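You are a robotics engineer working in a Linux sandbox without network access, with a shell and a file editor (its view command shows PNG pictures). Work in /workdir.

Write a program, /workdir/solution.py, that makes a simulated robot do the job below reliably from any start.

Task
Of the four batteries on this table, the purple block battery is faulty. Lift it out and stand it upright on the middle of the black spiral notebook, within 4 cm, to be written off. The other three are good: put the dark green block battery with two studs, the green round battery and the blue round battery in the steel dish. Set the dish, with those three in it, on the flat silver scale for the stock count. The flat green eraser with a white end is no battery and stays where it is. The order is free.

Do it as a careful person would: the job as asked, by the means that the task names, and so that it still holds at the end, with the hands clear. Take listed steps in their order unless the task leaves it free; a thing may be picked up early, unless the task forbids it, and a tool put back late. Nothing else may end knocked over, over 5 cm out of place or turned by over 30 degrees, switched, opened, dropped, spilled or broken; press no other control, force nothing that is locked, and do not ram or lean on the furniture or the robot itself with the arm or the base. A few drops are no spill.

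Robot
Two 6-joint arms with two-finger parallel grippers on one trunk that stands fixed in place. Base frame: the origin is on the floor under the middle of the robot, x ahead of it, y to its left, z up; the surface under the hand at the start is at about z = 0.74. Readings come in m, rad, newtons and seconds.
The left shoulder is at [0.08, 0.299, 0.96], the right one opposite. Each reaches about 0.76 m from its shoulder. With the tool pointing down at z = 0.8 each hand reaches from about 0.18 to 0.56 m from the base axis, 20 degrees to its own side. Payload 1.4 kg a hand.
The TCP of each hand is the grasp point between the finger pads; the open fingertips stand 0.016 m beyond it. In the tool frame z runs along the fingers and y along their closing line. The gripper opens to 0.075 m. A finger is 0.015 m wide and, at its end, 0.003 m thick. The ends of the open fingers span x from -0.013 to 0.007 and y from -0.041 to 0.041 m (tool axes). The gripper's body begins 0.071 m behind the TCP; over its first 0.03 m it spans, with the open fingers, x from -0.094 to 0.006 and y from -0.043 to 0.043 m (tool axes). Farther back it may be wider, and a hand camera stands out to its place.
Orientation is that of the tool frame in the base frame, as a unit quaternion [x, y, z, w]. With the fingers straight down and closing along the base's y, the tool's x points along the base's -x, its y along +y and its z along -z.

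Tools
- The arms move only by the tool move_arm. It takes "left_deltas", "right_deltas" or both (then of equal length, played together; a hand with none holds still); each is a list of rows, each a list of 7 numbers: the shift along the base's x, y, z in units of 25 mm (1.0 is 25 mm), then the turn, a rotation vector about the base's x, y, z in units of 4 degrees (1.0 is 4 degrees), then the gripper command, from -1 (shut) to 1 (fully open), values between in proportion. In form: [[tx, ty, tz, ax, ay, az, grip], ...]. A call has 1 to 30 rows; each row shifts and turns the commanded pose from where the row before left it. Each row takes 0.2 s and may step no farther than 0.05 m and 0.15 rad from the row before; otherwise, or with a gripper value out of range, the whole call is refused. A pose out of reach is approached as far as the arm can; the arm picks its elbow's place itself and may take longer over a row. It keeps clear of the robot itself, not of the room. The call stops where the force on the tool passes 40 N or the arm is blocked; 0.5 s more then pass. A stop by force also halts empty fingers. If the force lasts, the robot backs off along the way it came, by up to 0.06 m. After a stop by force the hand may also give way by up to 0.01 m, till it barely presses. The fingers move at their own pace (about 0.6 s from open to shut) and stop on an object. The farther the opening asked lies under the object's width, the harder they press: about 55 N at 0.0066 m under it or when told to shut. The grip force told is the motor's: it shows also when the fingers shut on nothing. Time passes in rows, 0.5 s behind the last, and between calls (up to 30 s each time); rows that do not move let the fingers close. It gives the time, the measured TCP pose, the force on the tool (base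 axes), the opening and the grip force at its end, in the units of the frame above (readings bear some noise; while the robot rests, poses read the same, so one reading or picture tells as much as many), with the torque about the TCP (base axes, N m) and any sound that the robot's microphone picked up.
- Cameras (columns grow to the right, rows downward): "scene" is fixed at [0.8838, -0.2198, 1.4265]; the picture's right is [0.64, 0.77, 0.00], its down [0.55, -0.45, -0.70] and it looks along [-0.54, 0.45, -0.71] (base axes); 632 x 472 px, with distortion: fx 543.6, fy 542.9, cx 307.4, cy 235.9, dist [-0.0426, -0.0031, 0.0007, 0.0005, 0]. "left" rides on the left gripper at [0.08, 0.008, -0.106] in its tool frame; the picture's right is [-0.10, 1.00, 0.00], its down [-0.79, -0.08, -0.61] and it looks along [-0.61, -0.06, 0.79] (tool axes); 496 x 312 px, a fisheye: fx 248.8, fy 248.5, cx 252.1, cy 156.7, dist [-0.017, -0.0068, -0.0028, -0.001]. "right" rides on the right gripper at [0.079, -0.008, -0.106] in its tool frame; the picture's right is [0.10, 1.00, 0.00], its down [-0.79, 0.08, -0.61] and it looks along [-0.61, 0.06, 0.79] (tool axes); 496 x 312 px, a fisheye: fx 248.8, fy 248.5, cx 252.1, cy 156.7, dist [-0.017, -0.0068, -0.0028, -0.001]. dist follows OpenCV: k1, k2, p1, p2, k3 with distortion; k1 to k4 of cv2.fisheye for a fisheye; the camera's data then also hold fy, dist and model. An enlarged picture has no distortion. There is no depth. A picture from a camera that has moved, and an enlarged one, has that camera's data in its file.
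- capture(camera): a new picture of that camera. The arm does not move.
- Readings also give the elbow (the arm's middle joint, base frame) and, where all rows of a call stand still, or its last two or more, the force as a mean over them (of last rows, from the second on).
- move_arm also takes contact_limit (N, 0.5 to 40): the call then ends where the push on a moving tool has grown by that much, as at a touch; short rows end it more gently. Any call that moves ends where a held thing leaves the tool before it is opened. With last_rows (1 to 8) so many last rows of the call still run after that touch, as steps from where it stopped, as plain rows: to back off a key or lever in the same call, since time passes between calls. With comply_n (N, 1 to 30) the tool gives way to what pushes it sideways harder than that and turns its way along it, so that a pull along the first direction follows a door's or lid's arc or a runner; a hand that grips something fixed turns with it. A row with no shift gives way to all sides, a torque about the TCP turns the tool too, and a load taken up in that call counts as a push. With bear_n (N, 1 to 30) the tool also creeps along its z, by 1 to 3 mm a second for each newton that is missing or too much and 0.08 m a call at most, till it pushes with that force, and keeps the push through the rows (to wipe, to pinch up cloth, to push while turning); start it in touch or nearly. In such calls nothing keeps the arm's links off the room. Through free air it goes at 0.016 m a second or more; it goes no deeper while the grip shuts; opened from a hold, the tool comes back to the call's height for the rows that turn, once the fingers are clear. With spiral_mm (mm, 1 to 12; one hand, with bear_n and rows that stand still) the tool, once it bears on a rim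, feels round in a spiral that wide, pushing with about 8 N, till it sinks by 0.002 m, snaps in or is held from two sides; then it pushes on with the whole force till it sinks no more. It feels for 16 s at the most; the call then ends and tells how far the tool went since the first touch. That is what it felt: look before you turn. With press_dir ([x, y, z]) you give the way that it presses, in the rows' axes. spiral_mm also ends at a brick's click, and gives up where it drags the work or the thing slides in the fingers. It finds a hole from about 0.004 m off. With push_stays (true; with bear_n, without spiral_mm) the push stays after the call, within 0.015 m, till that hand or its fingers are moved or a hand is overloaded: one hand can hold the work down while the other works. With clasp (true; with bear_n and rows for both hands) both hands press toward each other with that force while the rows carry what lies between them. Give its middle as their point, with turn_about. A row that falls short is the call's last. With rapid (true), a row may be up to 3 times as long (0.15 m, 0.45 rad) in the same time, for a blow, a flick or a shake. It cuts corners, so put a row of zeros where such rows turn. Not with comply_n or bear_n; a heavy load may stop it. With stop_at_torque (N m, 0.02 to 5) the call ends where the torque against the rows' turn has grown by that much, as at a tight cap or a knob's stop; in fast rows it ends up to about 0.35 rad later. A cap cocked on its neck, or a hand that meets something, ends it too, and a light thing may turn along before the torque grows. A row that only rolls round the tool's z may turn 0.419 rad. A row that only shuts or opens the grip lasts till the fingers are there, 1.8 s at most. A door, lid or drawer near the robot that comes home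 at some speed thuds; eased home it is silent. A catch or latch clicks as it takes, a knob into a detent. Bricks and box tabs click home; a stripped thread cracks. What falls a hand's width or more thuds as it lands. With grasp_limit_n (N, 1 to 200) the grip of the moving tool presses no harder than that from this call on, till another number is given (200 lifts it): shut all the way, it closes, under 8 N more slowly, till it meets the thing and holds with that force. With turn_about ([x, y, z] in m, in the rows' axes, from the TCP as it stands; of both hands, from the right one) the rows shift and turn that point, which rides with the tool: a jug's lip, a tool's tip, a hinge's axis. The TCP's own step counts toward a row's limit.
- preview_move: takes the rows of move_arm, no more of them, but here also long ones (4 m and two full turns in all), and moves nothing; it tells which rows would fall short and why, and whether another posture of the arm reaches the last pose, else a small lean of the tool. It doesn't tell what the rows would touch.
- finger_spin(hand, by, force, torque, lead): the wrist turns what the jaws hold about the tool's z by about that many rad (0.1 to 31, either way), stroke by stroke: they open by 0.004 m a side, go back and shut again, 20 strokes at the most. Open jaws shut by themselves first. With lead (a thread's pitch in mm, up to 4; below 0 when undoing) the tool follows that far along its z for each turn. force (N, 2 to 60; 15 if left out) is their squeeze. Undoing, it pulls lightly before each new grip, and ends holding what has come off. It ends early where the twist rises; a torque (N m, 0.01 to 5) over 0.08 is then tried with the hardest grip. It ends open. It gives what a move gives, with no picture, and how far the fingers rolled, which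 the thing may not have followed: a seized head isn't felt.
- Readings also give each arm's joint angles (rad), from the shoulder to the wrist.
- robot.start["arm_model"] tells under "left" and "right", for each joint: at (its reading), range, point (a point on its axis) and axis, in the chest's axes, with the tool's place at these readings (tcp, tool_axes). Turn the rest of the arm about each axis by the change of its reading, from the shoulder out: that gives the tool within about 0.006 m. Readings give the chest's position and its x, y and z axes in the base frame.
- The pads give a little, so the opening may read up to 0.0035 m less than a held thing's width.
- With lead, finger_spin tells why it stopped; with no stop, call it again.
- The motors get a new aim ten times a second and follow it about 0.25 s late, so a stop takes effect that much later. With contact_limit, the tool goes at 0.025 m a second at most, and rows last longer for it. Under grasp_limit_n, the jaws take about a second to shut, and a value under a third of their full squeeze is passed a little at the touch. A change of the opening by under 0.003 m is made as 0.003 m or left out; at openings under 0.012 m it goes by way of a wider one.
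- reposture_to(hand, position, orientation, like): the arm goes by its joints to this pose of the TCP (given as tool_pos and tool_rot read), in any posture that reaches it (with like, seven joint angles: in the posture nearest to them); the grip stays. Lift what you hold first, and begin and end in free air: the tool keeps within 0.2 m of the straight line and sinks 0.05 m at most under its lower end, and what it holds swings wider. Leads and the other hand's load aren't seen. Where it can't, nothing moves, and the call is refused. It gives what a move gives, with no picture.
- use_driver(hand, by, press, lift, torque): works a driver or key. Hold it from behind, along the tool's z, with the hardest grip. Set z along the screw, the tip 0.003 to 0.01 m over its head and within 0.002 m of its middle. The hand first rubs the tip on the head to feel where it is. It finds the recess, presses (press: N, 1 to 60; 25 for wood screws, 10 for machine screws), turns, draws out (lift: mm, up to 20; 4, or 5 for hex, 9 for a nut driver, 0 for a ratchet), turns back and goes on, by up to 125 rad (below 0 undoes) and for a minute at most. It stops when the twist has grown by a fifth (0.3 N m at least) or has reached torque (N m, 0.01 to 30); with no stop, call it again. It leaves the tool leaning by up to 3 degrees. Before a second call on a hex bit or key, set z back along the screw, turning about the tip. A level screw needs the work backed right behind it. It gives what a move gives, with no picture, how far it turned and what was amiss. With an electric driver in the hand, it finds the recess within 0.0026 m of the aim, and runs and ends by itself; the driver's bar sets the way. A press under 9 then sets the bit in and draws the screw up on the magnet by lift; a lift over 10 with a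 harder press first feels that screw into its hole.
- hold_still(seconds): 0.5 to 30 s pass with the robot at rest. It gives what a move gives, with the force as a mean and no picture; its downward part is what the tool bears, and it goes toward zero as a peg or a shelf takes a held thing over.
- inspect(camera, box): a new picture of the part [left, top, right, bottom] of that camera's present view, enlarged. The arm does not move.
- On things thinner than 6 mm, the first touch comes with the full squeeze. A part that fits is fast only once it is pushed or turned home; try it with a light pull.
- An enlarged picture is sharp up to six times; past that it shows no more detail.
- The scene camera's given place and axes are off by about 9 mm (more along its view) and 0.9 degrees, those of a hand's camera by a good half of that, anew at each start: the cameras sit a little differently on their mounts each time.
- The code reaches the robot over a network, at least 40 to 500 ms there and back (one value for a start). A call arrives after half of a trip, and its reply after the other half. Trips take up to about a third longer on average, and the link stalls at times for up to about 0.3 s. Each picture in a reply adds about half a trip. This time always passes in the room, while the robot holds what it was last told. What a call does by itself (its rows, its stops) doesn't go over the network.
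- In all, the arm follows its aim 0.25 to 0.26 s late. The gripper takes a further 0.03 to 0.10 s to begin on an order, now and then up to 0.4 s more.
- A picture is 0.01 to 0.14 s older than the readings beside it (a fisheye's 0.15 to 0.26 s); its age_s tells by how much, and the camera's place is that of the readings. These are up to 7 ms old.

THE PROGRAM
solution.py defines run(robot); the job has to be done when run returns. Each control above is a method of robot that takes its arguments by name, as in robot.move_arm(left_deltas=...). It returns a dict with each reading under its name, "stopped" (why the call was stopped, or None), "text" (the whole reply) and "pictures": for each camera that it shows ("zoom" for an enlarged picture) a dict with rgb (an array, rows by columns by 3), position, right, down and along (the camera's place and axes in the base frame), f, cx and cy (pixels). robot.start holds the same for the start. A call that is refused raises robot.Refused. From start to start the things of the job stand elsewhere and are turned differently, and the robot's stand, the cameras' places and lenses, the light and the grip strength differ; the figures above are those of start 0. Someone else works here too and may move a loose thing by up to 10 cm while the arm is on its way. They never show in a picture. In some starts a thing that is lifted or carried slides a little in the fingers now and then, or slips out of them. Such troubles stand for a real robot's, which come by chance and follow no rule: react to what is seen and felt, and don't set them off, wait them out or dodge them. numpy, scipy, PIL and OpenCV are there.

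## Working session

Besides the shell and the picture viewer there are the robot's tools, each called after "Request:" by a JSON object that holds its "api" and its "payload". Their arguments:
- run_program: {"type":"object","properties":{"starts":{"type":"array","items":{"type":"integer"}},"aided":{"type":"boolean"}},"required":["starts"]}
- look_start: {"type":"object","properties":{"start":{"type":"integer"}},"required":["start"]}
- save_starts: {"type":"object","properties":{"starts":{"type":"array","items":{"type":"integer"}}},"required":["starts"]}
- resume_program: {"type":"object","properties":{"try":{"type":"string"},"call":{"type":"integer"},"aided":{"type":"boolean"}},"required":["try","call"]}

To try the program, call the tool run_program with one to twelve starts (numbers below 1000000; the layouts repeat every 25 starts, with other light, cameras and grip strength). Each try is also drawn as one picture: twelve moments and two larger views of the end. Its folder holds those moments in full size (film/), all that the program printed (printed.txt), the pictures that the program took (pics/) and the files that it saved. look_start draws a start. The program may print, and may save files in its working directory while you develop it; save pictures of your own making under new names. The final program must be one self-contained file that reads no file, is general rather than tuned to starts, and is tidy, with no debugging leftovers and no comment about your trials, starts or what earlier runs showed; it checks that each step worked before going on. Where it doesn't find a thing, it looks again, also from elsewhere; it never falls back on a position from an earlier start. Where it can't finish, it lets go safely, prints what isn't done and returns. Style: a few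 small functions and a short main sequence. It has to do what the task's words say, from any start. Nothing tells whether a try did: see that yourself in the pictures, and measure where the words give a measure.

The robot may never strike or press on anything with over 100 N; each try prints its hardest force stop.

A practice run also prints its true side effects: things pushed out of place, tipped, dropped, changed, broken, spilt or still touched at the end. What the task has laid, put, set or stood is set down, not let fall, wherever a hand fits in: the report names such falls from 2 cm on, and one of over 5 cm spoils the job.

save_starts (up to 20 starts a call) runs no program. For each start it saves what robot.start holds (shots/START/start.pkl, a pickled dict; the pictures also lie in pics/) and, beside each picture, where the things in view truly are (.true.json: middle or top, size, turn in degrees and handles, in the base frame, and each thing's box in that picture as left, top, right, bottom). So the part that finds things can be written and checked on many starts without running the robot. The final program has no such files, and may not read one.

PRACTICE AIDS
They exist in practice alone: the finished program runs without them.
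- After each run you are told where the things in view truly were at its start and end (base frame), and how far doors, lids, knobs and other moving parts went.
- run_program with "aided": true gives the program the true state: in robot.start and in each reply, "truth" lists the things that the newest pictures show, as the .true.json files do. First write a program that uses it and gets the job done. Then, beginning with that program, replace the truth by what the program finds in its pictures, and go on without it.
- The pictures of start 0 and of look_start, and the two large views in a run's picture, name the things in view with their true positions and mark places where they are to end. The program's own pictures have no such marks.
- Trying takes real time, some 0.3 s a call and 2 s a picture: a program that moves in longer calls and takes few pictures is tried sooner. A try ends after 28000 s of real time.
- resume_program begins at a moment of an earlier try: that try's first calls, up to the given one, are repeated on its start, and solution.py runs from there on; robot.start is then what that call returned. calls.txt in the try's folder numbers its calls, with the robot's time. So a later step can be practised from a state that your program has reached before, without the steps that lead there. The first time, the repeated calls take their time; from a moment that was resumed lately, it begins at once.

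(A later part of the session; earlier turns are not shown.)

View /workdir/dev/v.png

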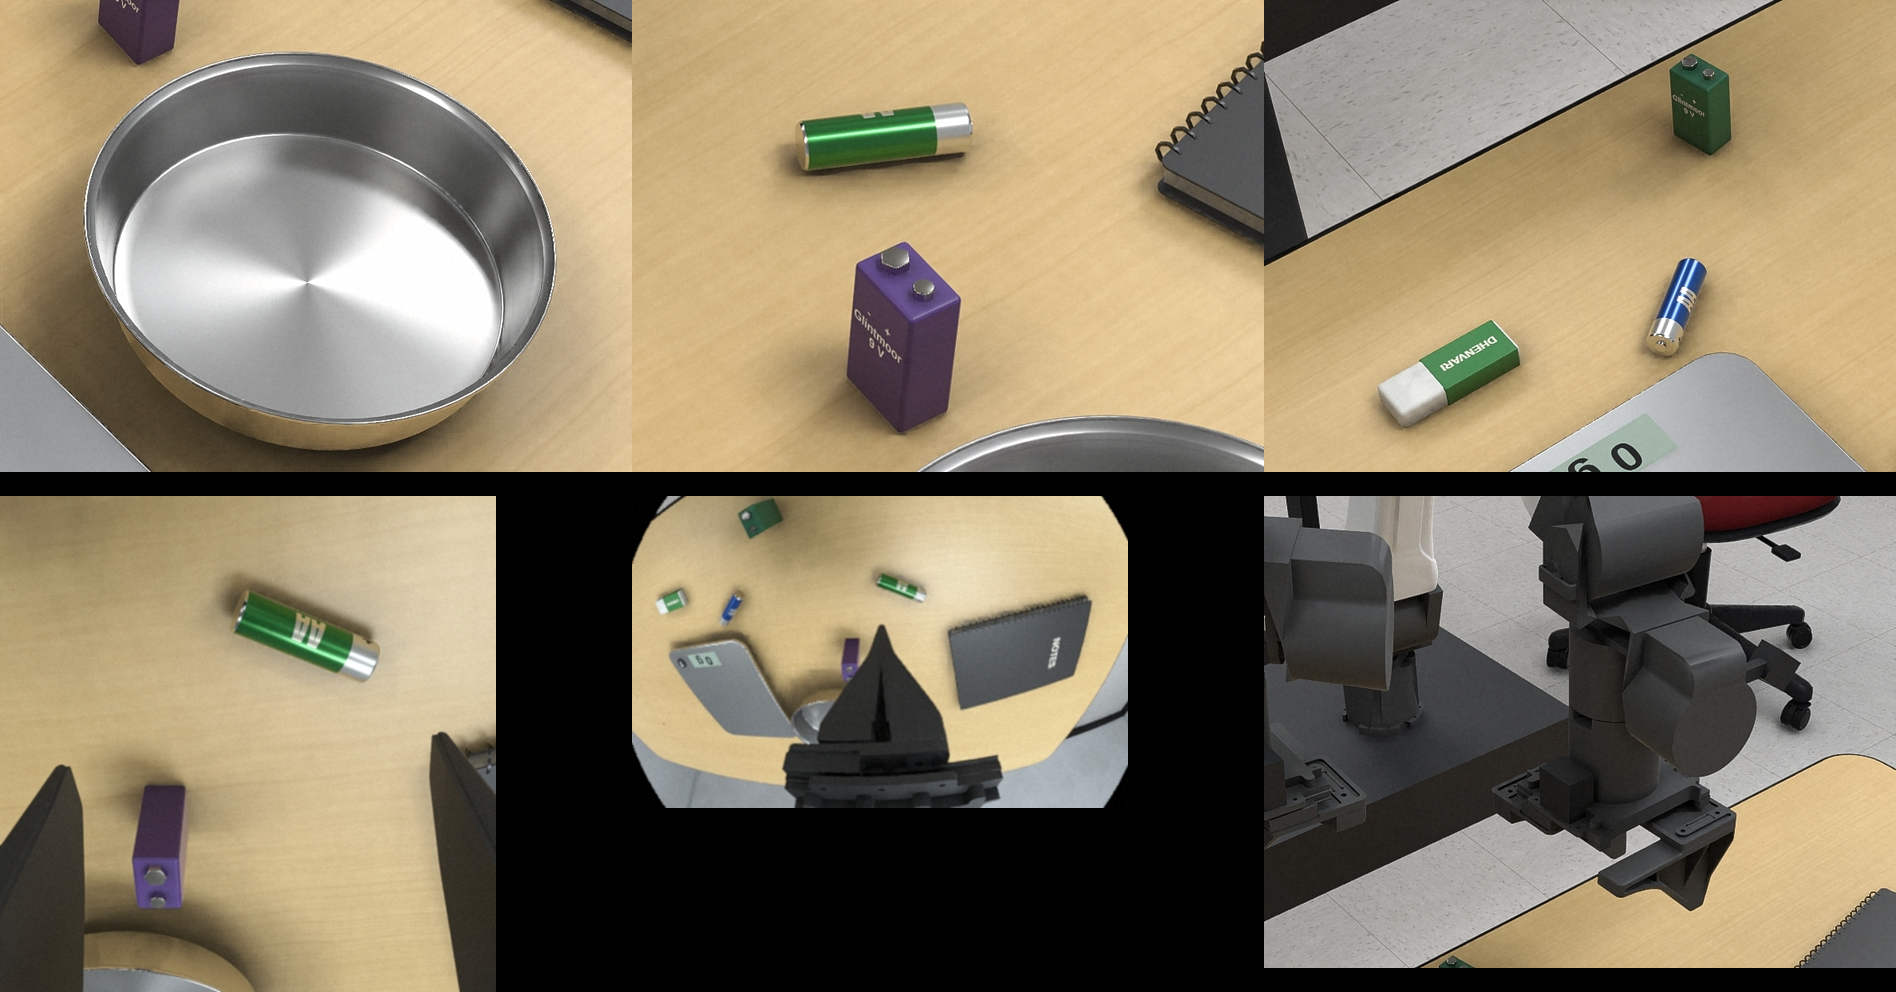

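```bash
cd /workdir; cat > dev/common.py <<'E'
import pickle,json,numpy as np,cv2
from scipy.spatial.transform import Rotation as Rot
from scipy.optimize import least_squares
def load(s): return pickle.load(open(f'/workdir/shots/{s}/start.pkl','rb'))
def truth(s,c='scene'): return json.load(open(f'/workdir/shots/{s}/pics/000_{c}.true.json'))['things']
def camR(p):
    R=np.array([p['right'],p['down'],p['along']],float).T
    u,_,v=np.linalg.svd(R); return u@v
def project(p,P,R=None,pos=None):
    R=camR(p) if R is None else R; pos=np.array(p['position']) if pos is None else pos
    c=(np.asarray(P)-pos)@R
    m=p.get('model')
    if m=='fisheye':
        r=np.hypot(c[...,0],c[...,1]); t=np.arctan2(r,c[...,2]); k=p['dist']
        td=t*(1+k[0]*t**2+k[1]*t**4+k[2]*t**6+k[3]*t**8)
        xy=c[...,:2]*(td/np.maximum(r,1e-9))[...,None]
    else:
        xy=c[...,:2]/c[...,2:]
        if m:
            k1,k2,p1,p2,k3=p['dist']; x,y=xy[...,0],xy[...,1]; r2=x*x+y*y
            g=1+k1*r2+k2*r2**2+k3*r2**3
            xy=np.stack([x*g+2*p1*x*y+p2*(r2+2*x*x),y*g+p1*(r2+2*y*y)+2*p2*x*y],-1)
    return xy*[p['f'],p.get('fy',p['f'])]+[p['cx'],p['cy']]
def model_pts(t):
    n=t['name']; s=np.array(t['size']); a=np.linspace(0,2*np.pi,48,endpoint=False)
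    if n=='aa battery':
        P=np.vstack([np.c_[np.full(48,x),.0072*np.cos(a),.0072*np.sin(a)] for x in(-.025,.0245)])
    elif 'dish' in n:
        P=np.vstack([np.c_[r*np.cos(a),r*np.sin(a),np.full(48,z)] for r,z in((.074,.021),(.062,-.021))])
    else:
        if 'nine' in n: s=np.array([.026,.017,.045])
        g=np.array([[x,y,z] for x in(-1,1) for y in(-1,1) for z in(-1,1)])*s/2
        if 'nine' in n: g[:,2]-=.0015
        if n=='bench scale':
            r=.018; g=np.vstack([np.c_[np.sign(np.cos(a+.01))*(s[0]/2-r)+r*np.cos(a),np.sign(np.sin(a+.01))*(s[1]/2-r)+r*np.sin(a),np.full(48,z)] for z in(-.005,.009)])
        t2=np.linspace(0,1,9)[:,None,None,None]
        P=g if len(g)>8 else (g[:,None]*t2+g[None]*(1-t2)).reshape(-1,3)
    return Rot.from_euler('z',t['yaw'],degrees=True).apply(P)+t['centre']
def fit_boxes(p,things):
    things=[t for t in things if 'size' in t and 'centre' in t and 'box' in t]
    M=[model_pts(t) for t in things]; R0=camR(p); p0=np.array(p['position'])
    def res(x):
        R=Rot.from_rotvec(x[:3]).as_matrix()@R0; out=[]
        for t,P in zip(things,M):
            uv=project(p,P,R,p0+x[3:]); b=np.array(t['box'],float)+[-.5,-.5,-.5,-.5]
            out+=list(np.r_[uv.min(0),uv.max(0)]-b)
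        return np.r_[out,x[:3]/.2,x[3:]/.03]
    x=least_squares(res,np.zeros(6),loss='soft_l1',f_scale=2,x_scale=.01).x
    s=least_squares(res,x,loss='cauchy',f_scale=.7,x_scale=.01)
    return s.x,np.median(abs(s.fun[:-6]))
E
cat > dev/camerr.py <<'E'
from common import *
np.set_printoptions(precision=1,suppress=True,linewidth=200)
for s in range(20):
    d=load(s); line=f'{s:2d}'
    for c in('scene','left','right'):
        p=d['pictures'][c]
        x,e=fit_boxes(p,truth(s,c))
        line+=f' | {c[0]} rot{np.degrees(x[:3])} cam{x[3:]*1000} e{e:.1f}'
        if c!='scene':
            tcp=np.array(d[c+'_tool_pos']); p0=np.array(p['position'])
            t=p0+x[3:]+Rot.from_rotvec(x[:3]).apply(tcp-p0)
            line+=f' tcp{(t-tcp)*1000}'
    print(line)
E
cd dev; python3 camerr.py
```

```text
 0 | s rot[0.3 0.7 0.6] cam[18.1  2.5 -2.2] e0.3 | l rot[ 0.  -2.  -0.4] cam[-5.9  2.8  3.4] e0.5 tcp[-2.2  2.4  6.3] | r rot[-3.3  3.6 -2.1] cam[14.6 -3.9 -6.8] e0.4 tcp[  8.1 -12.7 -11.8]
 1 | s rot[-0.4  0.7 -0.5] cam[  9.3   7.3 -18. ] e0.3 | l rot[ 1.5  2.2 -2.8] cam[12.3  7.6 17.1] e0.4 tcp[ 7.7  6.6 13.9] | r rot[ 0.3 -1.   1.3] cam[-1.7  7.   4.8] e0.4 tcp[-0.1  9.4  6.2]
 2 | s rot[0.7 0.5 0. ] cam[ 26.6 -12.1  -4.6] e0.4 | l rot[ 1.4  3.9 -7.9] cam[13.7 18.8  2.1] e0.4 tcp[ 4.5 11.3 -3.3] | r rot[-0.2 -0.  -6.3] cam[-6.5  1.8  2. ] e0.6 tcp[-5.9 -7.5  2. ]
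 3 | s rot[-0.7 -0.3  0.8] cam[13.5 -6.5 -6.3] e0.3 | l rot[ 2.2  0.8 -4.3] cam[ 9.7  7.8 -6.9] e0.6 tcp[ 7.5  5.9 -8.4] | r rot[0.2 0.4 0.9] cam[1.7 3.1 1.6] e0.5 tcp[0.7 4.8 1. ]
 4 | s rot[ 1.   1.6 -1.2] cam[25.1 -7.1 -6.9] e0.4 | l rot[-1.8  2.9  1.9] cam[14.3 -9.2 -5.7] e0.5 tcp[ 9.2 -9.9 -9.3] | r rot[-0.3 -0.2  3.7] cam[-2.3 -3.6  2.1] e0.5 tcp[-2.7  1.   2.3]
 5 | s rot[0.3 1.1 0.1] cam[10.8  8.1 -7.3] e0.4 | l rot[ 0.3  1.7 -0.9] cam[ 4.2 -5.2  9.9] e0.8 tcp[ 0.9 -5.9  7.4] | r rot[ 1.5 -3.6 -2.8] cam[-10.1  18.5 -15.1] e0.5 tcp[-3.3 17.2 -9.8]
 6 | s rot[ 0.2  0.7 -0.7] cam[ 5.8 -9.6  6.5] e0.3 | l rot[-0.4  1.4  2.4] cam[-8.8 -0.   9.1] e1.2 tcp[-11.1   2.3   7.2] | r rot[ 0.5  1.4 -0.9] cam[ 10.8  -0.2 -10.4] e0.5 tcp[  8.3  -0.5 -12.3]
 7 | s rot[-0.9  1.3 -0.1] cam[ 25.1  -6.3 -37.7] e0.5 | l rot[ 1.6 -0.1  0.5] cam[ 5.5  0.6 -0.8] e1.0 tcp[ 5.7  4.4 -0.9] | r rot[-0.  -2.9  2.7] cam[-17.7   1.9  -1.1] e0.7 tcp[-13.    5.8   3.1]
 8 | s rot[ 0.2  0.  -0.4] cam[1.1 4.  0.6] e0.3 | l rot[ 0.4 -1.2 -2.3] cam[ -4.   13.  -10.6] e1.1 tcp[-2.1 10.4 -9. ] | r rot[ 0.3  2.1 -0.2] cam[ 10.5 -10.   -5.6] e0.6 tcp[ 6.7 -9.8 -8.3]
 9 | s rot[ 1.1  0.7 -0.8] cam[5.1 5.  0.9] e0.5 | l rot[-0.  -1.5 -2.7] cam[ 8.  -1.2 -9.2] e0.5 tcp[10.3 -5.  -7. ] | r rot[ 0.9 -4.9  2.5] cam[-13.1 -10.6  -4.8] e1.0 tcp[-4.8 -5.4  2.4]
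10 | s rot[0.  0.9 0.1] cam[13.3  2.2 -5.8] e0.5 | l rot[ 4.4  2.7 -0.6] cam[10.8  9.7 12.5] e1.0 tcp[ 5.8 17.1  8.5] | r rot[ 0.2 -0.1  1.4] cam[-2.5 -2.3 -9.8] e0.4 tcp[-2.5 -0.1 -9.6]
11 | s rot[0.3 0.4 0.2] cam[ -2.4  -0.9 -10.8] e0.2 | l rot[3.8 0.6 1.3] cam[ 5.5 -5.6  5.3] e1.1 tcp[4.6 3.3 4.3] | r rot[ 0.8 -3.9 -3.3] cam[-11.5   6.3  -9.5] e0.5 tcp[-4.   2.9 -3.7]
12 | s rot[-0.7 -0.  -0.5] cam[-2.2  4.6 -6. ] e0.4 | l rot[-0.3  2.  -0.9] cam[9.2 7.4 0.5] e0.9 tcp[ 5.3  5.7 -2.2] | r rot[ 0.1  0.4 -1.6] cam[-0.9  3.1  5.5] e0.5 tcp[-1.3  1.1  5.1]
13 | s rot[-0.2  1.2 -0.1] cam[35.9 -5.3  6.8] e0.4 | l rot[ 0.1 -2.2  1.3] cam[-0.2  1.7 -7.2] e0.5 tcp[ 3.8  3.8 -4.2] | r rot[-1.4 -2.4 -0.8] cam[-8.4 -2.5 -9.5] e0.5 tcp[-3.9 -6.1 -6.2]
14 | s rot[-0.3  0.5 -0. ] cam[2.8 5.  5.8] e0.4 | l rot[-0.3  0.1  1.7] cam[-1.2  1.   8.8] e0.4 tcp[-1.1  2.8  8.7] | r rot[-2.4 -0.2 -1.3] cam[-3.1 10.2  2.8] e0.5 tcp[-2.5  4.   2.8]
15 | s rot[-0.1  0.1  0.3] cam[ 4.2 -1.3  4.7] e0.5 | l rot[ 0.5 -2.2 -3.1] cam[  8.7   6.9 -16.1] e1.3 tcp[ 12.    3.3 -13.1] | r rot[-2.1  1.2 -0.9] cam[-6.4  1.6 -1.4] e0.9 tcp[-8.6 -3.4 -3.3]
16 | s rot[ 0.1  1.8 -0.5] cam[ 17.3   5.2 -17.1] e0.4 | l rot[-2.5 -2.5  2.4] cam[ -1.7 -12.9 -11.8] e0.7 tcp[  3.3 -14.1  -7.8] | r rot[0.5 3.2 0. ] cam[-0.4 -5.2  4.1] e0.7 tcp[-6.4 -4.3 -0.2]
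17 | s rot[0.9 0.2 0.7] cam[10.  -0.9 14.9] e0.3 | l rot[ 0.2 -1.2 -2.2] cam[-8.9 -9.6  7.9] e0.5 tcp[ -7.  -12.5   9.7] | r rot[2.8 3.1 4.4] cam[ 10.7 -23.2   3.3] e0.9 tcp[  3.9 -11.9  -0.1]
18 | s rot[ 1.5  1.8 -0.4] cam[27.4 -6.7 24. ] e0.4 | l rot[-0.9 -1.6  2.3] cam[-5.9 -7.1  0.6] e0.4 tcp[-2.7 -5.4  3. ] | r rot[-1.1 -0.7  5.2] cam[ 4.8 -8.9 -7.7] e0.5 tcp[ 5.  -3.7 -6.9]
19 | s rot[0.1 0.8 0.2] cam[ 19.4   3.6 -12.9] e0.4 | l rot[ 1.9  0.4 -0.3] cam[4.8 1.2 1.6] e0.7 tcp[4.  4.1 0.8] | r rot[ 3.2 -3.3  3. ] cam[ -2.9 -12.   -6.5] e0.9 tcp[ 2.4 -1.9 -1. ]
```

```bash
cd /workdir; cat > dev/exphead.py <<'E'
import time, pickle, numpy as np
from scipy.spatial.transform import Rotation as Rot
DOWN=Rot.from_quat([0,1,0,0])
class X:
    def __init__(s,robot):
        s.robot=robot; s.log=[]; s.r=robot.start; s.grip={'left':1,'right':1}
    def call(s,name,show=None,**k):
        try: r=getattr(s.robot,name)(**k)
        except s.robot.Refused as e:
            print('REFUSED',name,e); return None
        if 'clock' in r: s.r=r
        s.log.append((name,k,r,s.r))
        if show: print(len(s.log),name,{a:b for a,b in k.items() if 'deltas' not in a},r['clock'],r[show+'_tool_pos'],r[show+'_tool_rot'],'F',r[show+'_force'],'gap',r[show+'_finger_gap'],r[show+'_finger_force'],r['stopped'])
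        return r
    def pose(s,h): return np.array(s.r[h+'_tool_pos']),Rot.from_quat(s.r[h+'_tool_rot'])
    def rows(s,h,p,R,step=.04,g=None):
        p0,R0=s.pose(h); d=np.array(p)-p0; w=((R or R0)*R0.inv()).as_rotvec()
        n=int(max(np.linalg.norm(d)/step,np.linalg.norm(w)/.14))+1
        if g is not None: s.grip[h]=g
        return [[*(d/n/.025),*(np.degrees(w/n)/4),s.grip[h]]]*n
    def go(s,h,p,R=None,step=.04,g=None,**k):
        return s.call('move_arm',show=h,**{h+'_deltas':s.rows(h,p,R,step,g)},**k)
    def rel(s,h,d,n=1,g=None,**k):
        if g is not None: s.grip[h]=g
        return s.call('move_arm',show=h,**{h+'_deltas':[[*(np.array(d)/n/.025),0,0,0,s.grip[h]]]*n},**k)
    def zoom(s,cam,P,rad):
        p=s.robot.start['pictures'][cam]
        c=(np.array(P)-p['position'])@np.array([p['right'],p['down'],p['along']]).T
        u=c[:2]/c[2]*p['f']+[p['cx'],p['cy']]; r=rad*p['f']/c[2]; H,W=p['rgb'].shape[:2]
        return s.call('inspect',camera=cam,box=[int(max(0,u[0]-r)),int(max(0,u[1]-r)),int(min(W,u[0]+r)),int(min(H,u[1]+r))])
    def save(s): pickle.dump(s.log,open('log.pkl','wb'))
def Rz(d): return Rot.from_euler('z',d,degrees=True)
def Rx(d): return Rot.from_euler('x',d,degrees=True)
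def Ry(d): return Rot.from_euler('y',d,degrees=True)
E
cat dev/exphead.py - > solution.py <<'E'
def run(robot):
    x=X(robot)
    cam=np.array(robot.start['pictures']['scene']['position'])
    P=np.array([.40,.33,.87]); v=cam-P-[0,0,.05]; az=np.degrees(np.arctan2(v[1],v[0])); el=np.degrees(np.arcsin(v[2]/np.linalg.norm(v)))
    print(az,el)
    x.go('right',[.3,-.3,.95],DOWN)
    # side view: tool y toward the camera
    x.go('left',P,Rz(az-90)*Rx(el)*DOWN); x.zoom('scene',P+[0,0,.08],.16); x.zoom('scene',P+[0,0,.02],.08)
    x.rel('left',[0,0,0],g=-1); x.zoom('scene',P+[0,0,.02],.08)
    x.go('left',P,Rz(az-180)*Ry(el)*DOWN); x.zoom('scene',P+[0,0,.08],.16); x.zoom('scene',P+[0,0,.02],.08)
    x.rel('left',[0,0,0],g=1); x.zoom('scene',P+[0,0,.08],.16); x.zoom('scene',P+[0,0,.02],.08)
    x.go('left',[.3,.4,.95],DOWN)
    # touch
    x.go('right',[.33,-.3,.79],DOWN,g=-.2)
    x.call('capture',camera='right')
    r=x.rel('right',[0,0,-.05],n=10,contact_limit=4); print(r['text'].split('left_tool_pos')[0], r['stopped'])
    x.rel('right',[0,0,0])
    for i in range(5): x.rel('right',[0,0,-.002])
    for i in range(7): x.rel('right',[0,0,.002])
    x.go('right',[.33,-.3,.79],DOWN)
    for lim in (2,3,6,10):
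        x.rel('right',[0,0,-.05],n=10,contact_limit=lim)
        x.rel('right',[0,0,.03],n=2)
    x.go('right',[.33,-.3,.85],DOWN)
    for yaw in (0,45,90):
      for y in (-.3,-.15):
        for xx in (.26,.23,.2,.17):
            p0,R0=x.pose('right'); w=(Rz(yaw)*DOWN*R0.inv()).as_rotvec()
            r=x.call('preview_move',right_deltas=[[0,(y-p0[1])/.025,0,*(np.degrees(w)/4),1],[(xx-p0[0])/.025,0,0,0,0,0,1],[0,0,(.76-p0[2])/.025,0,0,0,1]])
            print(yaw,y,xx,r['text'])
    # out of reach and back
    x.go('right',[.65,-.3,.85],DOWN); print(x.r['text'][-400:])
    x.rel('right',[-.05,0,0],n=2)
    x.rel('right',[-.05,0,0],n=2)
    x.save()
E
```

```text
(no output)
```

Request:
{"api": "run_program", "payload": {"starts": [8], "aided": true}}

```text
start 8: the program ran to its end; ended at 47 s after 66 calls; force stops 0; side effects: none; picture: runs/004_start8/film.png
truly, at the start (base frame, m): purple nine volt battery middle [0.255, 0.246, 0.764], turned -12.0 degrees; notebook middle [0.388, 0.46, 0.746], turned -135.0 degrees; green nine volt battery middle [0.222, 0.09, 0.764], turned -179.0 degrees; steel parts dish middle [0.548, 0.128, 0.761], turned -91.0 degrees; aa battery middle [0.411, 0.231, 0.747], turned 166.0 degrees; aa battery middle [0.244, -0.058, 0.747], turned 179.0 degrees; bench scale pan top [0.498, -0.07, 0.758], turned -90.0 degrees; eraser middle [0.3, -0.09, 0.746], turned -90.0 degrees; bench scale tare button middle [0.394, -0.125, 0.759], slid to -0.0 (shut 0.0, open 0.002); bench scale middle [0.48, -0.07, 0.749], turned -90.0 degrees
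truly, at the end (base frame, m): purple nine volt battery middle [0.255, 0.246, 0.764], turned -12.0 degrees; notebook middle [0.388, 0.46, 0.746], turned -135.0 degrees; green nine volt battery middle [0.222, 0.09, 0.764], turned -179.0 degrees; steel parts dish middle [0.548, 0.128, 0.761], turned -91.0 degrees; aa battery middle [0.411, 0.231, 0.747], turned 166.0 degrees; aa battery middle [0.244, -0.058, 0.747], turned 179.0 degrees; bench scale pan top [0.498, -0.07, 0.758], turned -90.0 degrees; bench scale tare button middle [0.394, -0.125, 0.759], slid to -0.0 (shut 0.0, open 0.002); bench scale middle [0.48, -0.07, 0.749], turned -90.0 degrees; eraser middle [0.3, -0.09, 0.746], turned -90.0 degrees
truly, parts that move: bench scale tare button slides from 0 (shut) to 2 (open) mm: -0 at the start, -0 to -0 on the way, -0 at the end
 it does with the tool turned by [0.0, 0.262, 0.0] rad about the base axes)
0 -0.15 0.26 every row is in reach
0 -0.15 0.23 every row is in reach
0 -0.15 0.2 every row is in reach
0 -0.15 0.17 every row is in reach
45 -0.3 0.26 every row is in reach
45 -0.3 0.23 every row is in reach
45 -0.3 0.2 every row is in reach
45 -0.3 0.17 right hand would fall short: row 2, 3 (row 2: the arm would meet the robot's body; short by 0.011 m and 0.0 rad; no clear posture reaches the last pose from here)
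45 -0.15 0.26 every row is in reach
45 -0.15 0.23 every row is in reach
45 -0.15 0.2 every row is in reach
45 -0.15 0.17 right hand would fall short: row 2, 3 (row 2: the arm would meet the robot's body; short by 0.011 m and 0.0 rad; no clear posture reaches the last pose from here)
90 -0.3 0.26 every row is in reach
90 -0.3 0.23 every row is in reach
90 -0.3 0.2 right hand would fall short: row 3 (row 3: the arm would meet the robot's body; short by 0.043 m and 0.0 rad; no clear posture reaches the last pose from here; it does with the tool turned by [-0.192, 0.192, 0.0] rad about the base axes)
90 -0.3 0.17 right hand would fall short: row 2, 3 (row 2: the arm would meet the robot's body; short by 0.014 m and 0.0 rad; no clear posture reaches the last pose from here)
90 -0.15 0.26 every row is in reach
90 -0.15 0.23 every row is in reach
90 -0.15 0.2 right hand would fall short: row 3 (row 3: the arm would meet the robot's body; short by 0.043 m and 0.0 rad; no clear posture reaches the last pose from here; it does with the tool turned by [-0.192, 0.192, 0.0] rad about the base axes)
90 -0.15 0.17 right hand would fall short: row 2, 3 (row 2: the arm would meet the robot's body; short by 0.014 m and 0.0 rad; no clear posture reaches the last pose from here)
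64 move_arm {} 44.9 [0.5576, -0.2996, 0.8585] [-0.001, 0.999, 0.0, 0.053] F [-3.3, 0.3, -0.9] gap 0.03 0.0 None
 angles: [0.0, 1.241, 0.0, 0.344, 1.45, 1.571, 0.0]
right_elbow: [0.3299, -0.3, 1.046]
right hand out of reach, approached as far as the arm can: row 6 (row 6: joint 4 at its end (1 is at the shoulder); short by 0.035 m and 0.0 rad)
right joints allow a turn about the tool's z of: [2.094, -2.094]
chest position: [0.0, -0.0001, 0.9601]
chest axes: [[1.0, 0.0, 0.0], [0.0, 1.0, 0.0], [0.0, 0.0, 1.0]]
65 move_arm {} 45.9 [0.4869, -0.2999, 0.8508] [0.0, 1.0, 0.0, 0.0] F [10.0, -0.7, 0.1] gap 0.03 0.1 None
66 move_arm {} 46.9 [0.4382, -0.3008, 0.8488] [0.001, 1.0, 0.0, 0.002] F [9.3, 1.3, 0.1] gap 0.03 0.1 None
```

```bash
cd /workdir; head -48 runs/004_start8/printed.txt | cut -c1-260; ls runs/004_start8/pics | grep png; python3 -c "
import cv2,numpy as np,glob
fs=sorted(glob.glob('runs/004_start8/pics/*zoom.png'))
ims=[cv2.imread(f)[:,80:552] for f in fs]
ims=[np.clip(255*(i/255.)**.6,0,255).astype(np.uint8) for i in ims]+[np.zeros_like(ims[0])]
cv2.imwrite('dev/v.png',np.vstack([np.hstack(ims[:4]),np.hstack(ims[4:8])]))
"
```

```text
117.78630181782052 34.21030211955979
1 move_arm {} 2.2 [0.3004, -0.301, 0.9495] [0.001, 1.0, -0.001, -0.001] F [4.5, 1.3, 2.2] gap 0.0749 0.1 None
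2 move_arm {} 4.0 [0.3989, 0.3276, 0.8706] [-0.227, 0.93, 0.28, -0.068] F [-6.8, 1.0, -0.3] gap 0.0749 0.0 None
5 move_arm {} 5.4 [0.4, 0.3279, 0.871] [-0.228, 0.929, 0.281, -0.069] F [0.1, -0.9, 0.3] gap 0.0 43.8 None
7 move_arm {} 8.6 [0.3993, 0.334, 0.8661] [0.491, 0.817, 0.156, -0.258] F [4.9, -1.2, -1.5] gap 0.0 43.9 None
10 move_arm {} 10.5 [0.3992, 0.3344, 0.8657] [0.491, 0.817, 0.156, -0.259] F [-1.5, 0.0, 0.4] gap 0.0745 0.0 None
13 move_arm {} 13.1 [0.3014, 0.3977, 0.9535] [0.004, 1.0, 0.006, 0.003] F [5.4, 1.3, 1.4] gap 0.0745 0.0 None
14 move_arm {} 14.7 [0.3318, -0.2992, 0.7935] [0.0, 1.0, -0.001, 0.008] F [0.0, -0.9, 3.3] gap 0.03 0.0 None
16 move_arm {'contact_limit': 4} 17.4 [0.3316, -0.2999, 0.7562] [0.001, 1.0, -0.001, 0.003] F [0.2, -0.2, 1.5] gap 0.03 0.0 stopped in row 10 (right hand): the force on the tool changed by as much as was asked; the commanded pose now lies on the row's line, as
clock: 17.4
 stopped in row 10 (right hand): the force on the tool changed by as much as was asked; the commanded pose now lies on the row's line, as far along as the tool got
17 move_arm {} 18.2 [0.3316, -0.2999, 0.7562] [0.001, 1.0, -0.001, 0.003] F [0.1, -0.2, -0.4] gap 0.03 0.0 None
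18 move_arm {} 19.0 [0.3333, -0.2993, 0.7558] [0.0, 1.0, -0.001, 0.007] F [-2.7, -1.0, 2.8] gap 0.03 0.1 None
19 move_arm {} 19.8 [0.3334, -0.2994, 0.7556] [0.0, 1.0, -0.001, 0.007] F [1.1, -1.4, 4.8] gap 0.03 0.3 None
20 move_arm {} 20.6 [0.3334, -0.2998, 0.7555] [0.001, 1.0, -0.001, 0.007] F [0.6, 0.0, 5.0] gap 0.03 0.5 None
21 move_arm {} 21.4 [0.3334, -0.2996, 0.7553] [0.0, 1.0, -0.001, 0.008] F [-1.5, -0.3, 5.9] gap 0.03 0.1 None
22 move_arm {} 22.2 [0.3336, -0.2998, 0.7549] [0.001, 1.0, -0.001, 0.007] F [-2.9, 0.0, 9.1] gap 0.03 0.1 None
23 move_arm {} 22.9 [0.3336, -0.3002, 0.7552] [0.001, 1.0, -0.001, 0.007] F [-1.8, -0.5, 6.9] gap 0.03 0.0 None
24 move_arm {} 23.7 [0.3336, -0.3001, 0.7554] [0.001, 1.0, -0.001, 0.007] F [-1.4, -0.5, 5.7] gap 0.03 0.1 None
25 move_arm {} 24.5 [0.3333, -0.2997, 0.7559] [0.0, 1.0, -0.001, 0.007] F [0.4, -0.7, 3.5] gap 0.03 0.1 None
26 move_arm {} 25.3 [0.3332, -0.2995, 0.7561] [0.0, 1.0, -0.001, 0.007] F [1.6, 0.1, 2.0] gap 0.03 0.1 None
27 move_arm {} 26.1 [0.333, -0.2995, 0.7564] [0.0, 1.0, -0.001, 0.006] F [0.8, 0.6, -1.2] gap 0.03 0.1 None
28 move_arm {} 26.9 [0.3329, -0.2999, 0.7564] [0.001, 1.0, -0.001, 0.006] F [0.1, -0.9, -0.9] gap 0.03 0.0 None
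29 move_arm {} 27.7 [0.3318, -0.3001, 0.7564] [0.001, 1.0, -0.001, 0.004] F [0.9, 0.4, -1.2] gap 0.03 0.1 None
30 move_arm {} 28.5 [0.3282, -0.3002, 0.7893] [0.001, 1.0, -0.001, -0.003] F [0.0, -1.0, -3.4] gap 0.03 0.0 None
31 move_arm {'contact_limit': 2} 29.6 [0.33, -0.2997, 0.7887] [0.0, 1.0, -0.001, 0.001] F [-0.2, -1.4, 0.3] gap 0.03 0.1 stopped in row 3 (right hand): the force on the tool changed by as much as was asked; the commanded pose now lies on the row's line, as far
32 move_arm {} 30.6 [0.3281, -0.2997, 0.8151] [0.0, 1.0, -0.001, -0.006] F [3.8, -0.2, -3.5] gap 0.03 0.0 None
33 move_arm {'contact_limit': 3} 31.9 [0.3308, -0.2994, 0.812] [0.0, 1.0, -0.001, 0.003] F [0.1, -0.2, -0.9] gap 0.03 0.1 stopped in row 3 (right hand): the force on the tool changed by as much as was asked; the commanded pose now lies on the row's line, as fa
34 move_arm {} 32.9 [0.3276, -0.3001, 0.839] [0.001, 1.0, -0.001, -0.005] F [-0.5, 0.7, -4.4] gap 0.03 0.0 None
35 move_arm {'contact_limit': 6} 35.4 [0.333, -0.2996, 0.7977] [0.0, 1.0, -0.001, 0.008] F [-1.6, 0.6, 2.1] gap 0.03 0.0 None
36 move_arm {} 36.4 [0.3281, -0.2999, 0.8203] [0.001, 1.0, 0.0, -0.004] F [-3.6, 0.3, -1.3] gap 0.03 0.1 None
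37 move_arm {'contact_limit': 10} 39.0 [0.3333, -0.2994, 0.7775] [0.0, 1.0, -0.001, 0.006] F [-1.0, -1.5, 2.8] gap 0.03 0.1 None
38 move_arm {} 40.0 [0.3275, -0.2996, 0.8] [0.0, 1.0, -0.001, -0.004] F [2.5, 1.2, -3.3] gap 0.03 0.0 None
39 move_arm {} 41.0 [0.331, -0.3, 0.8496] [0.001, 1.0, 0.0, 0.001] F [-0.1, -0.3, -2.8] gap 0.03 0.0 None
0 -0.3 0.26 every row is in reach
0 -0.3 0.23 every row is in reach
0 -0.3 0.2 right hand would fall short: row 2, 3 (row 2: the arm would meet the robot's body; short by 0.026 m and 0.0 rad; no clear posture reaches the last pose from here; it does with the tool turned by [-0.192, 0.192, 0.0] rad about the base axes)
0 -0.3 0.17 right hand would fall short: row 2, 3 (row 2: the arm would meet the robot's body; short by 0.057 m and 0.0 rad; no clear posture reaches the last pose from here; it does with the tool turned by [0.0, 0.262, 0.0] rad about the base axes)
0 -0.15 0.26 every row is in reach
0 -0.15 0.23 every row is in reach
0 -0.15 0.2 every row is in reach
0 -0.15 0.17 every row is in reach
45 -0.3 0.26 every row is in reach
45 -0.3 0.23 every row is in reach
45 -0.3 0.2 every row is in reach
45 -0.3 0.17 right hand would fall short: row 2, 3 (row 2: the arm would meet the robot's body; short by 0.011 m and 0.0 rad; no clear posture reaches the last pose from here)
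45 -0.15 0.26 every row is in reach
45 -0.15 0.23 every row is in reach
000_left.png
000_right.png
000_scene.png
003_zoom.png
004_zoom.png
007_zoom.png
009_zoom.png
010_zoom.png
013_zoom.png
014_zoom.png
017_right.png
```

View /workdir/dev/v.png

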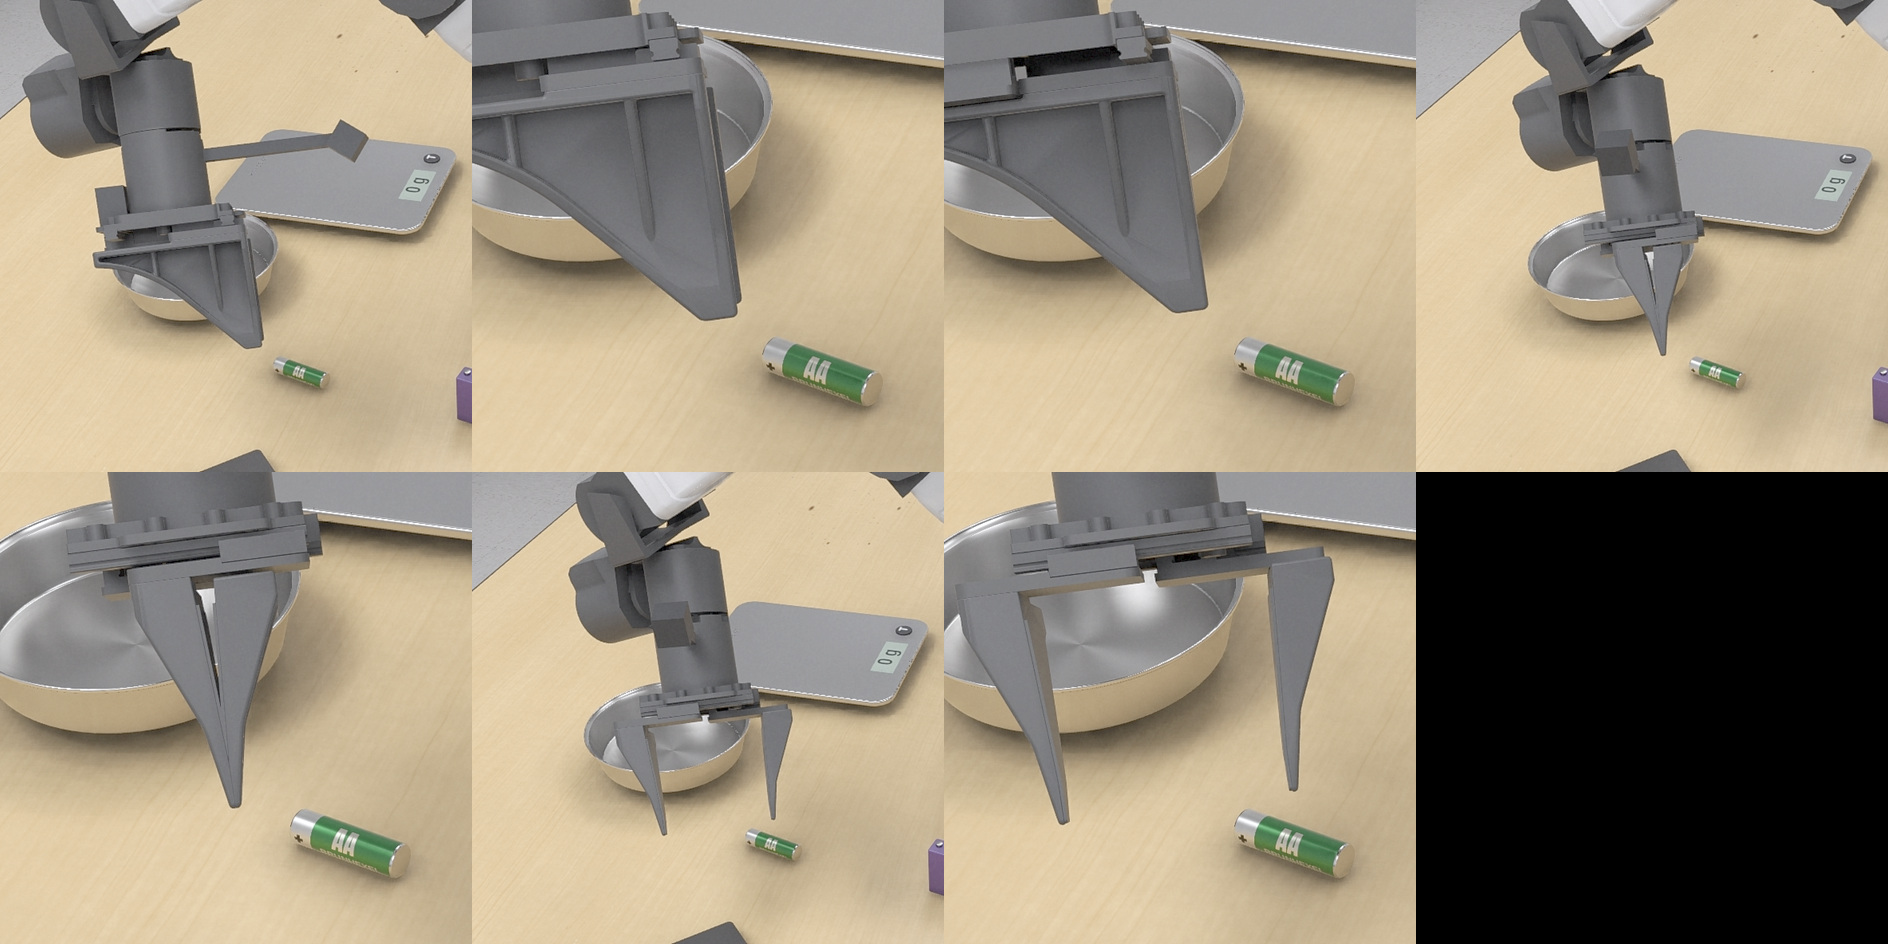

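```bash
cd /workdir/dev; cat > colours.py <<'E'
from common import *
np.set_printoptions(precision=2,suppress=True,linewidth=200)
REF=np.array([220,184,126.])
def table_col(p):
    g=np.stack(np.meshgrid(np.linspace(.25,.7,40),np.linspace(-.5,.5,60),[.74]),-1).reshape(-1,3)
    uv=np.round(project(p,g)).astype(int); H,W=p['rgb'].shape[:2]
    uv=uv[(uv>=0).all(1)&(uv<[W,H]).all(1)]; c=p['rgb'][uv[:,1],uv[:,0]].astype(float)
    c=c[(c[:,0]>1.2*c[:,2])&(c[:,1]>80)]
    return np.median(c,0)
cols={'purple':(200,0,200),'green n':(0,90,60),'aa':(0,220,0),'eraser':(160,200,0),'notebook':(0,0,0),'bench scale':(120,120,255),'steel':(0,200,200),'table':(230,150,0)}
canv={c:np.full((700,700,3),255,np.uint8) for c in('scene','hand')}
errs=[]
for s in range(40):
    d=load(s)
    for c in('scene','left','right'):
        p=d['pictures'][c]; T=truth(s,c); x,e=fit_boxes(p,T)
        R=Rot.from_rotvec(x[:3]).as_matrix()@camR(p); pos=np.array(p['position'])+x[3:]
        tc=table_col(p)
        if c=='scene':
            P=np.array([.35,0,.75]); ray=camR(p)@(R.T@(P-pos)); Q=p['position']+ray*(.75-p['position'][2])/ray[2]; errs.append((Q-P)[:2]*1000)
            if s<14: print(s,tc,table_col(d['pictures']['left']),table_col(d['pictures']['right']))
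        im=cv2.GaussianBlur(p['rgb'].astype(np.float32),(0,0),.7)*REF/tc
        f=np.log((im[...,[0,2]]+6)/(im[...,[1]]+6)); tab=np.ones(im.shape[:2],np.uint8)
        cv=canv['scene' if c=='scene' else 'hand']
        def plot(m,col,n):
            v=f[m>0]; v=v[np.random.permutation(len(v))[:n]]
            u=np.clip((v*[230,-230]+[400,350]).astype(int),0,699); cv[u[:,1],u[:,0]]=col
        for t in T:
            if 'centre' not in t or 'size' not in t: continue
            m=np.zeros(im.shape[:2],np.uint8); cv2.fillConvexPoly(m,cv2.convexHull(np.round(project(p,model_pts(t),R,pos)).astype(np.int32)),1)
            tab[cv2.dilate(m,np.ones((5,5),np.uint8))>0]=0
            m=cv2.erode(m,np.ones((5,5),np.uint8))
            k=[k for k in cols if t['name'].startswith(k)][0]
            if c=='scene' or k in('purple','green n','aa','eraser'): plot(m,cols[k],60)
        m=np.zeros_like(tab); cv2.fillConvexPoly(m,np.round(project(p,np.array([[.3,-.3,.74],[.65,-.3,.74],[.65,.4,.74],[.3,.4,.74]]),R,pos)).astype(np.int32),1)
        plot(m&tab,cols['table'],100)
for cv in canv.values():
    for v in np.arange(-1.5,1.3,.25):
        cv2.line(cv,(int(400+v*230),690),(int(400+v*230),699),(0,0,0)); cv2.line(cv,(0,int(350-v*230)),(9,int(350-v*230)),(0,0,0))
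    cv[350,:]=150; cv[:,400]=150
cv2.imwrite('v.png',np.hstack(list(canv.values()))[...,::-1])
errs=np.array(errs); print('scene err',errs.mean(0),errs.std(0),np.sort(np.linalg.norm(errs,axis=1)).round())
E
python3 colours.py
```

```text
0 [214. 185. 135.] [202. 179. 132.] [207. 184. 134.]
1 [199. 175. 132.] [197. 177. 131.] [184. 160. 120.]
2 [226. 184. 122.] [200. 164. 115.] [214. 184. 130.]
3 [233. 193. 134.] [154. 128.  88.] [222. 190. 140.]
4 [228. 193. 137.] [243. 204. 144.] [215. 178. 127.]
5 [185. 182. 138.] [209. 185. 134.] [220. 192. 139.]
6 [203. 174. 126.] [189. 155. 107.] [216. 180. 127.]
7 [211. 172. 111.] [194. 162. 106.] [196. 164. 108.]
8 [197. 170. 124.] [195.5 167.  122. ] [201. 171. 126.]
9 [216. 181. 122.] [254. 222. 153.] [236. 199. 143.]
10 [211. 168. 107.] [202. 169. 112.] [210. 171. 112.]
11 [240. 203. 143.] [221. 186. 134.] [176. 150. 107.]
12 [214. 183. 132.] [228. 184. 127.] [209. 175. 127.]
13 [229. 186. 124.] [239. 200. 133.] [231. 193. 133.]
scene err [-0.03 -1.31] [12.66 12.1 ] [ 2.  3.  4.  4.  6.  6.  7.  8.  8.  8.  9.  9. 11. 11. 11. 12. 12. 13. 13. 14. 14. 15. 15. 16. 16. 16. 17. 17. 17. 18. 18. 18. 20. 20. 27. 27. 29. 34. 35. 44.]
```

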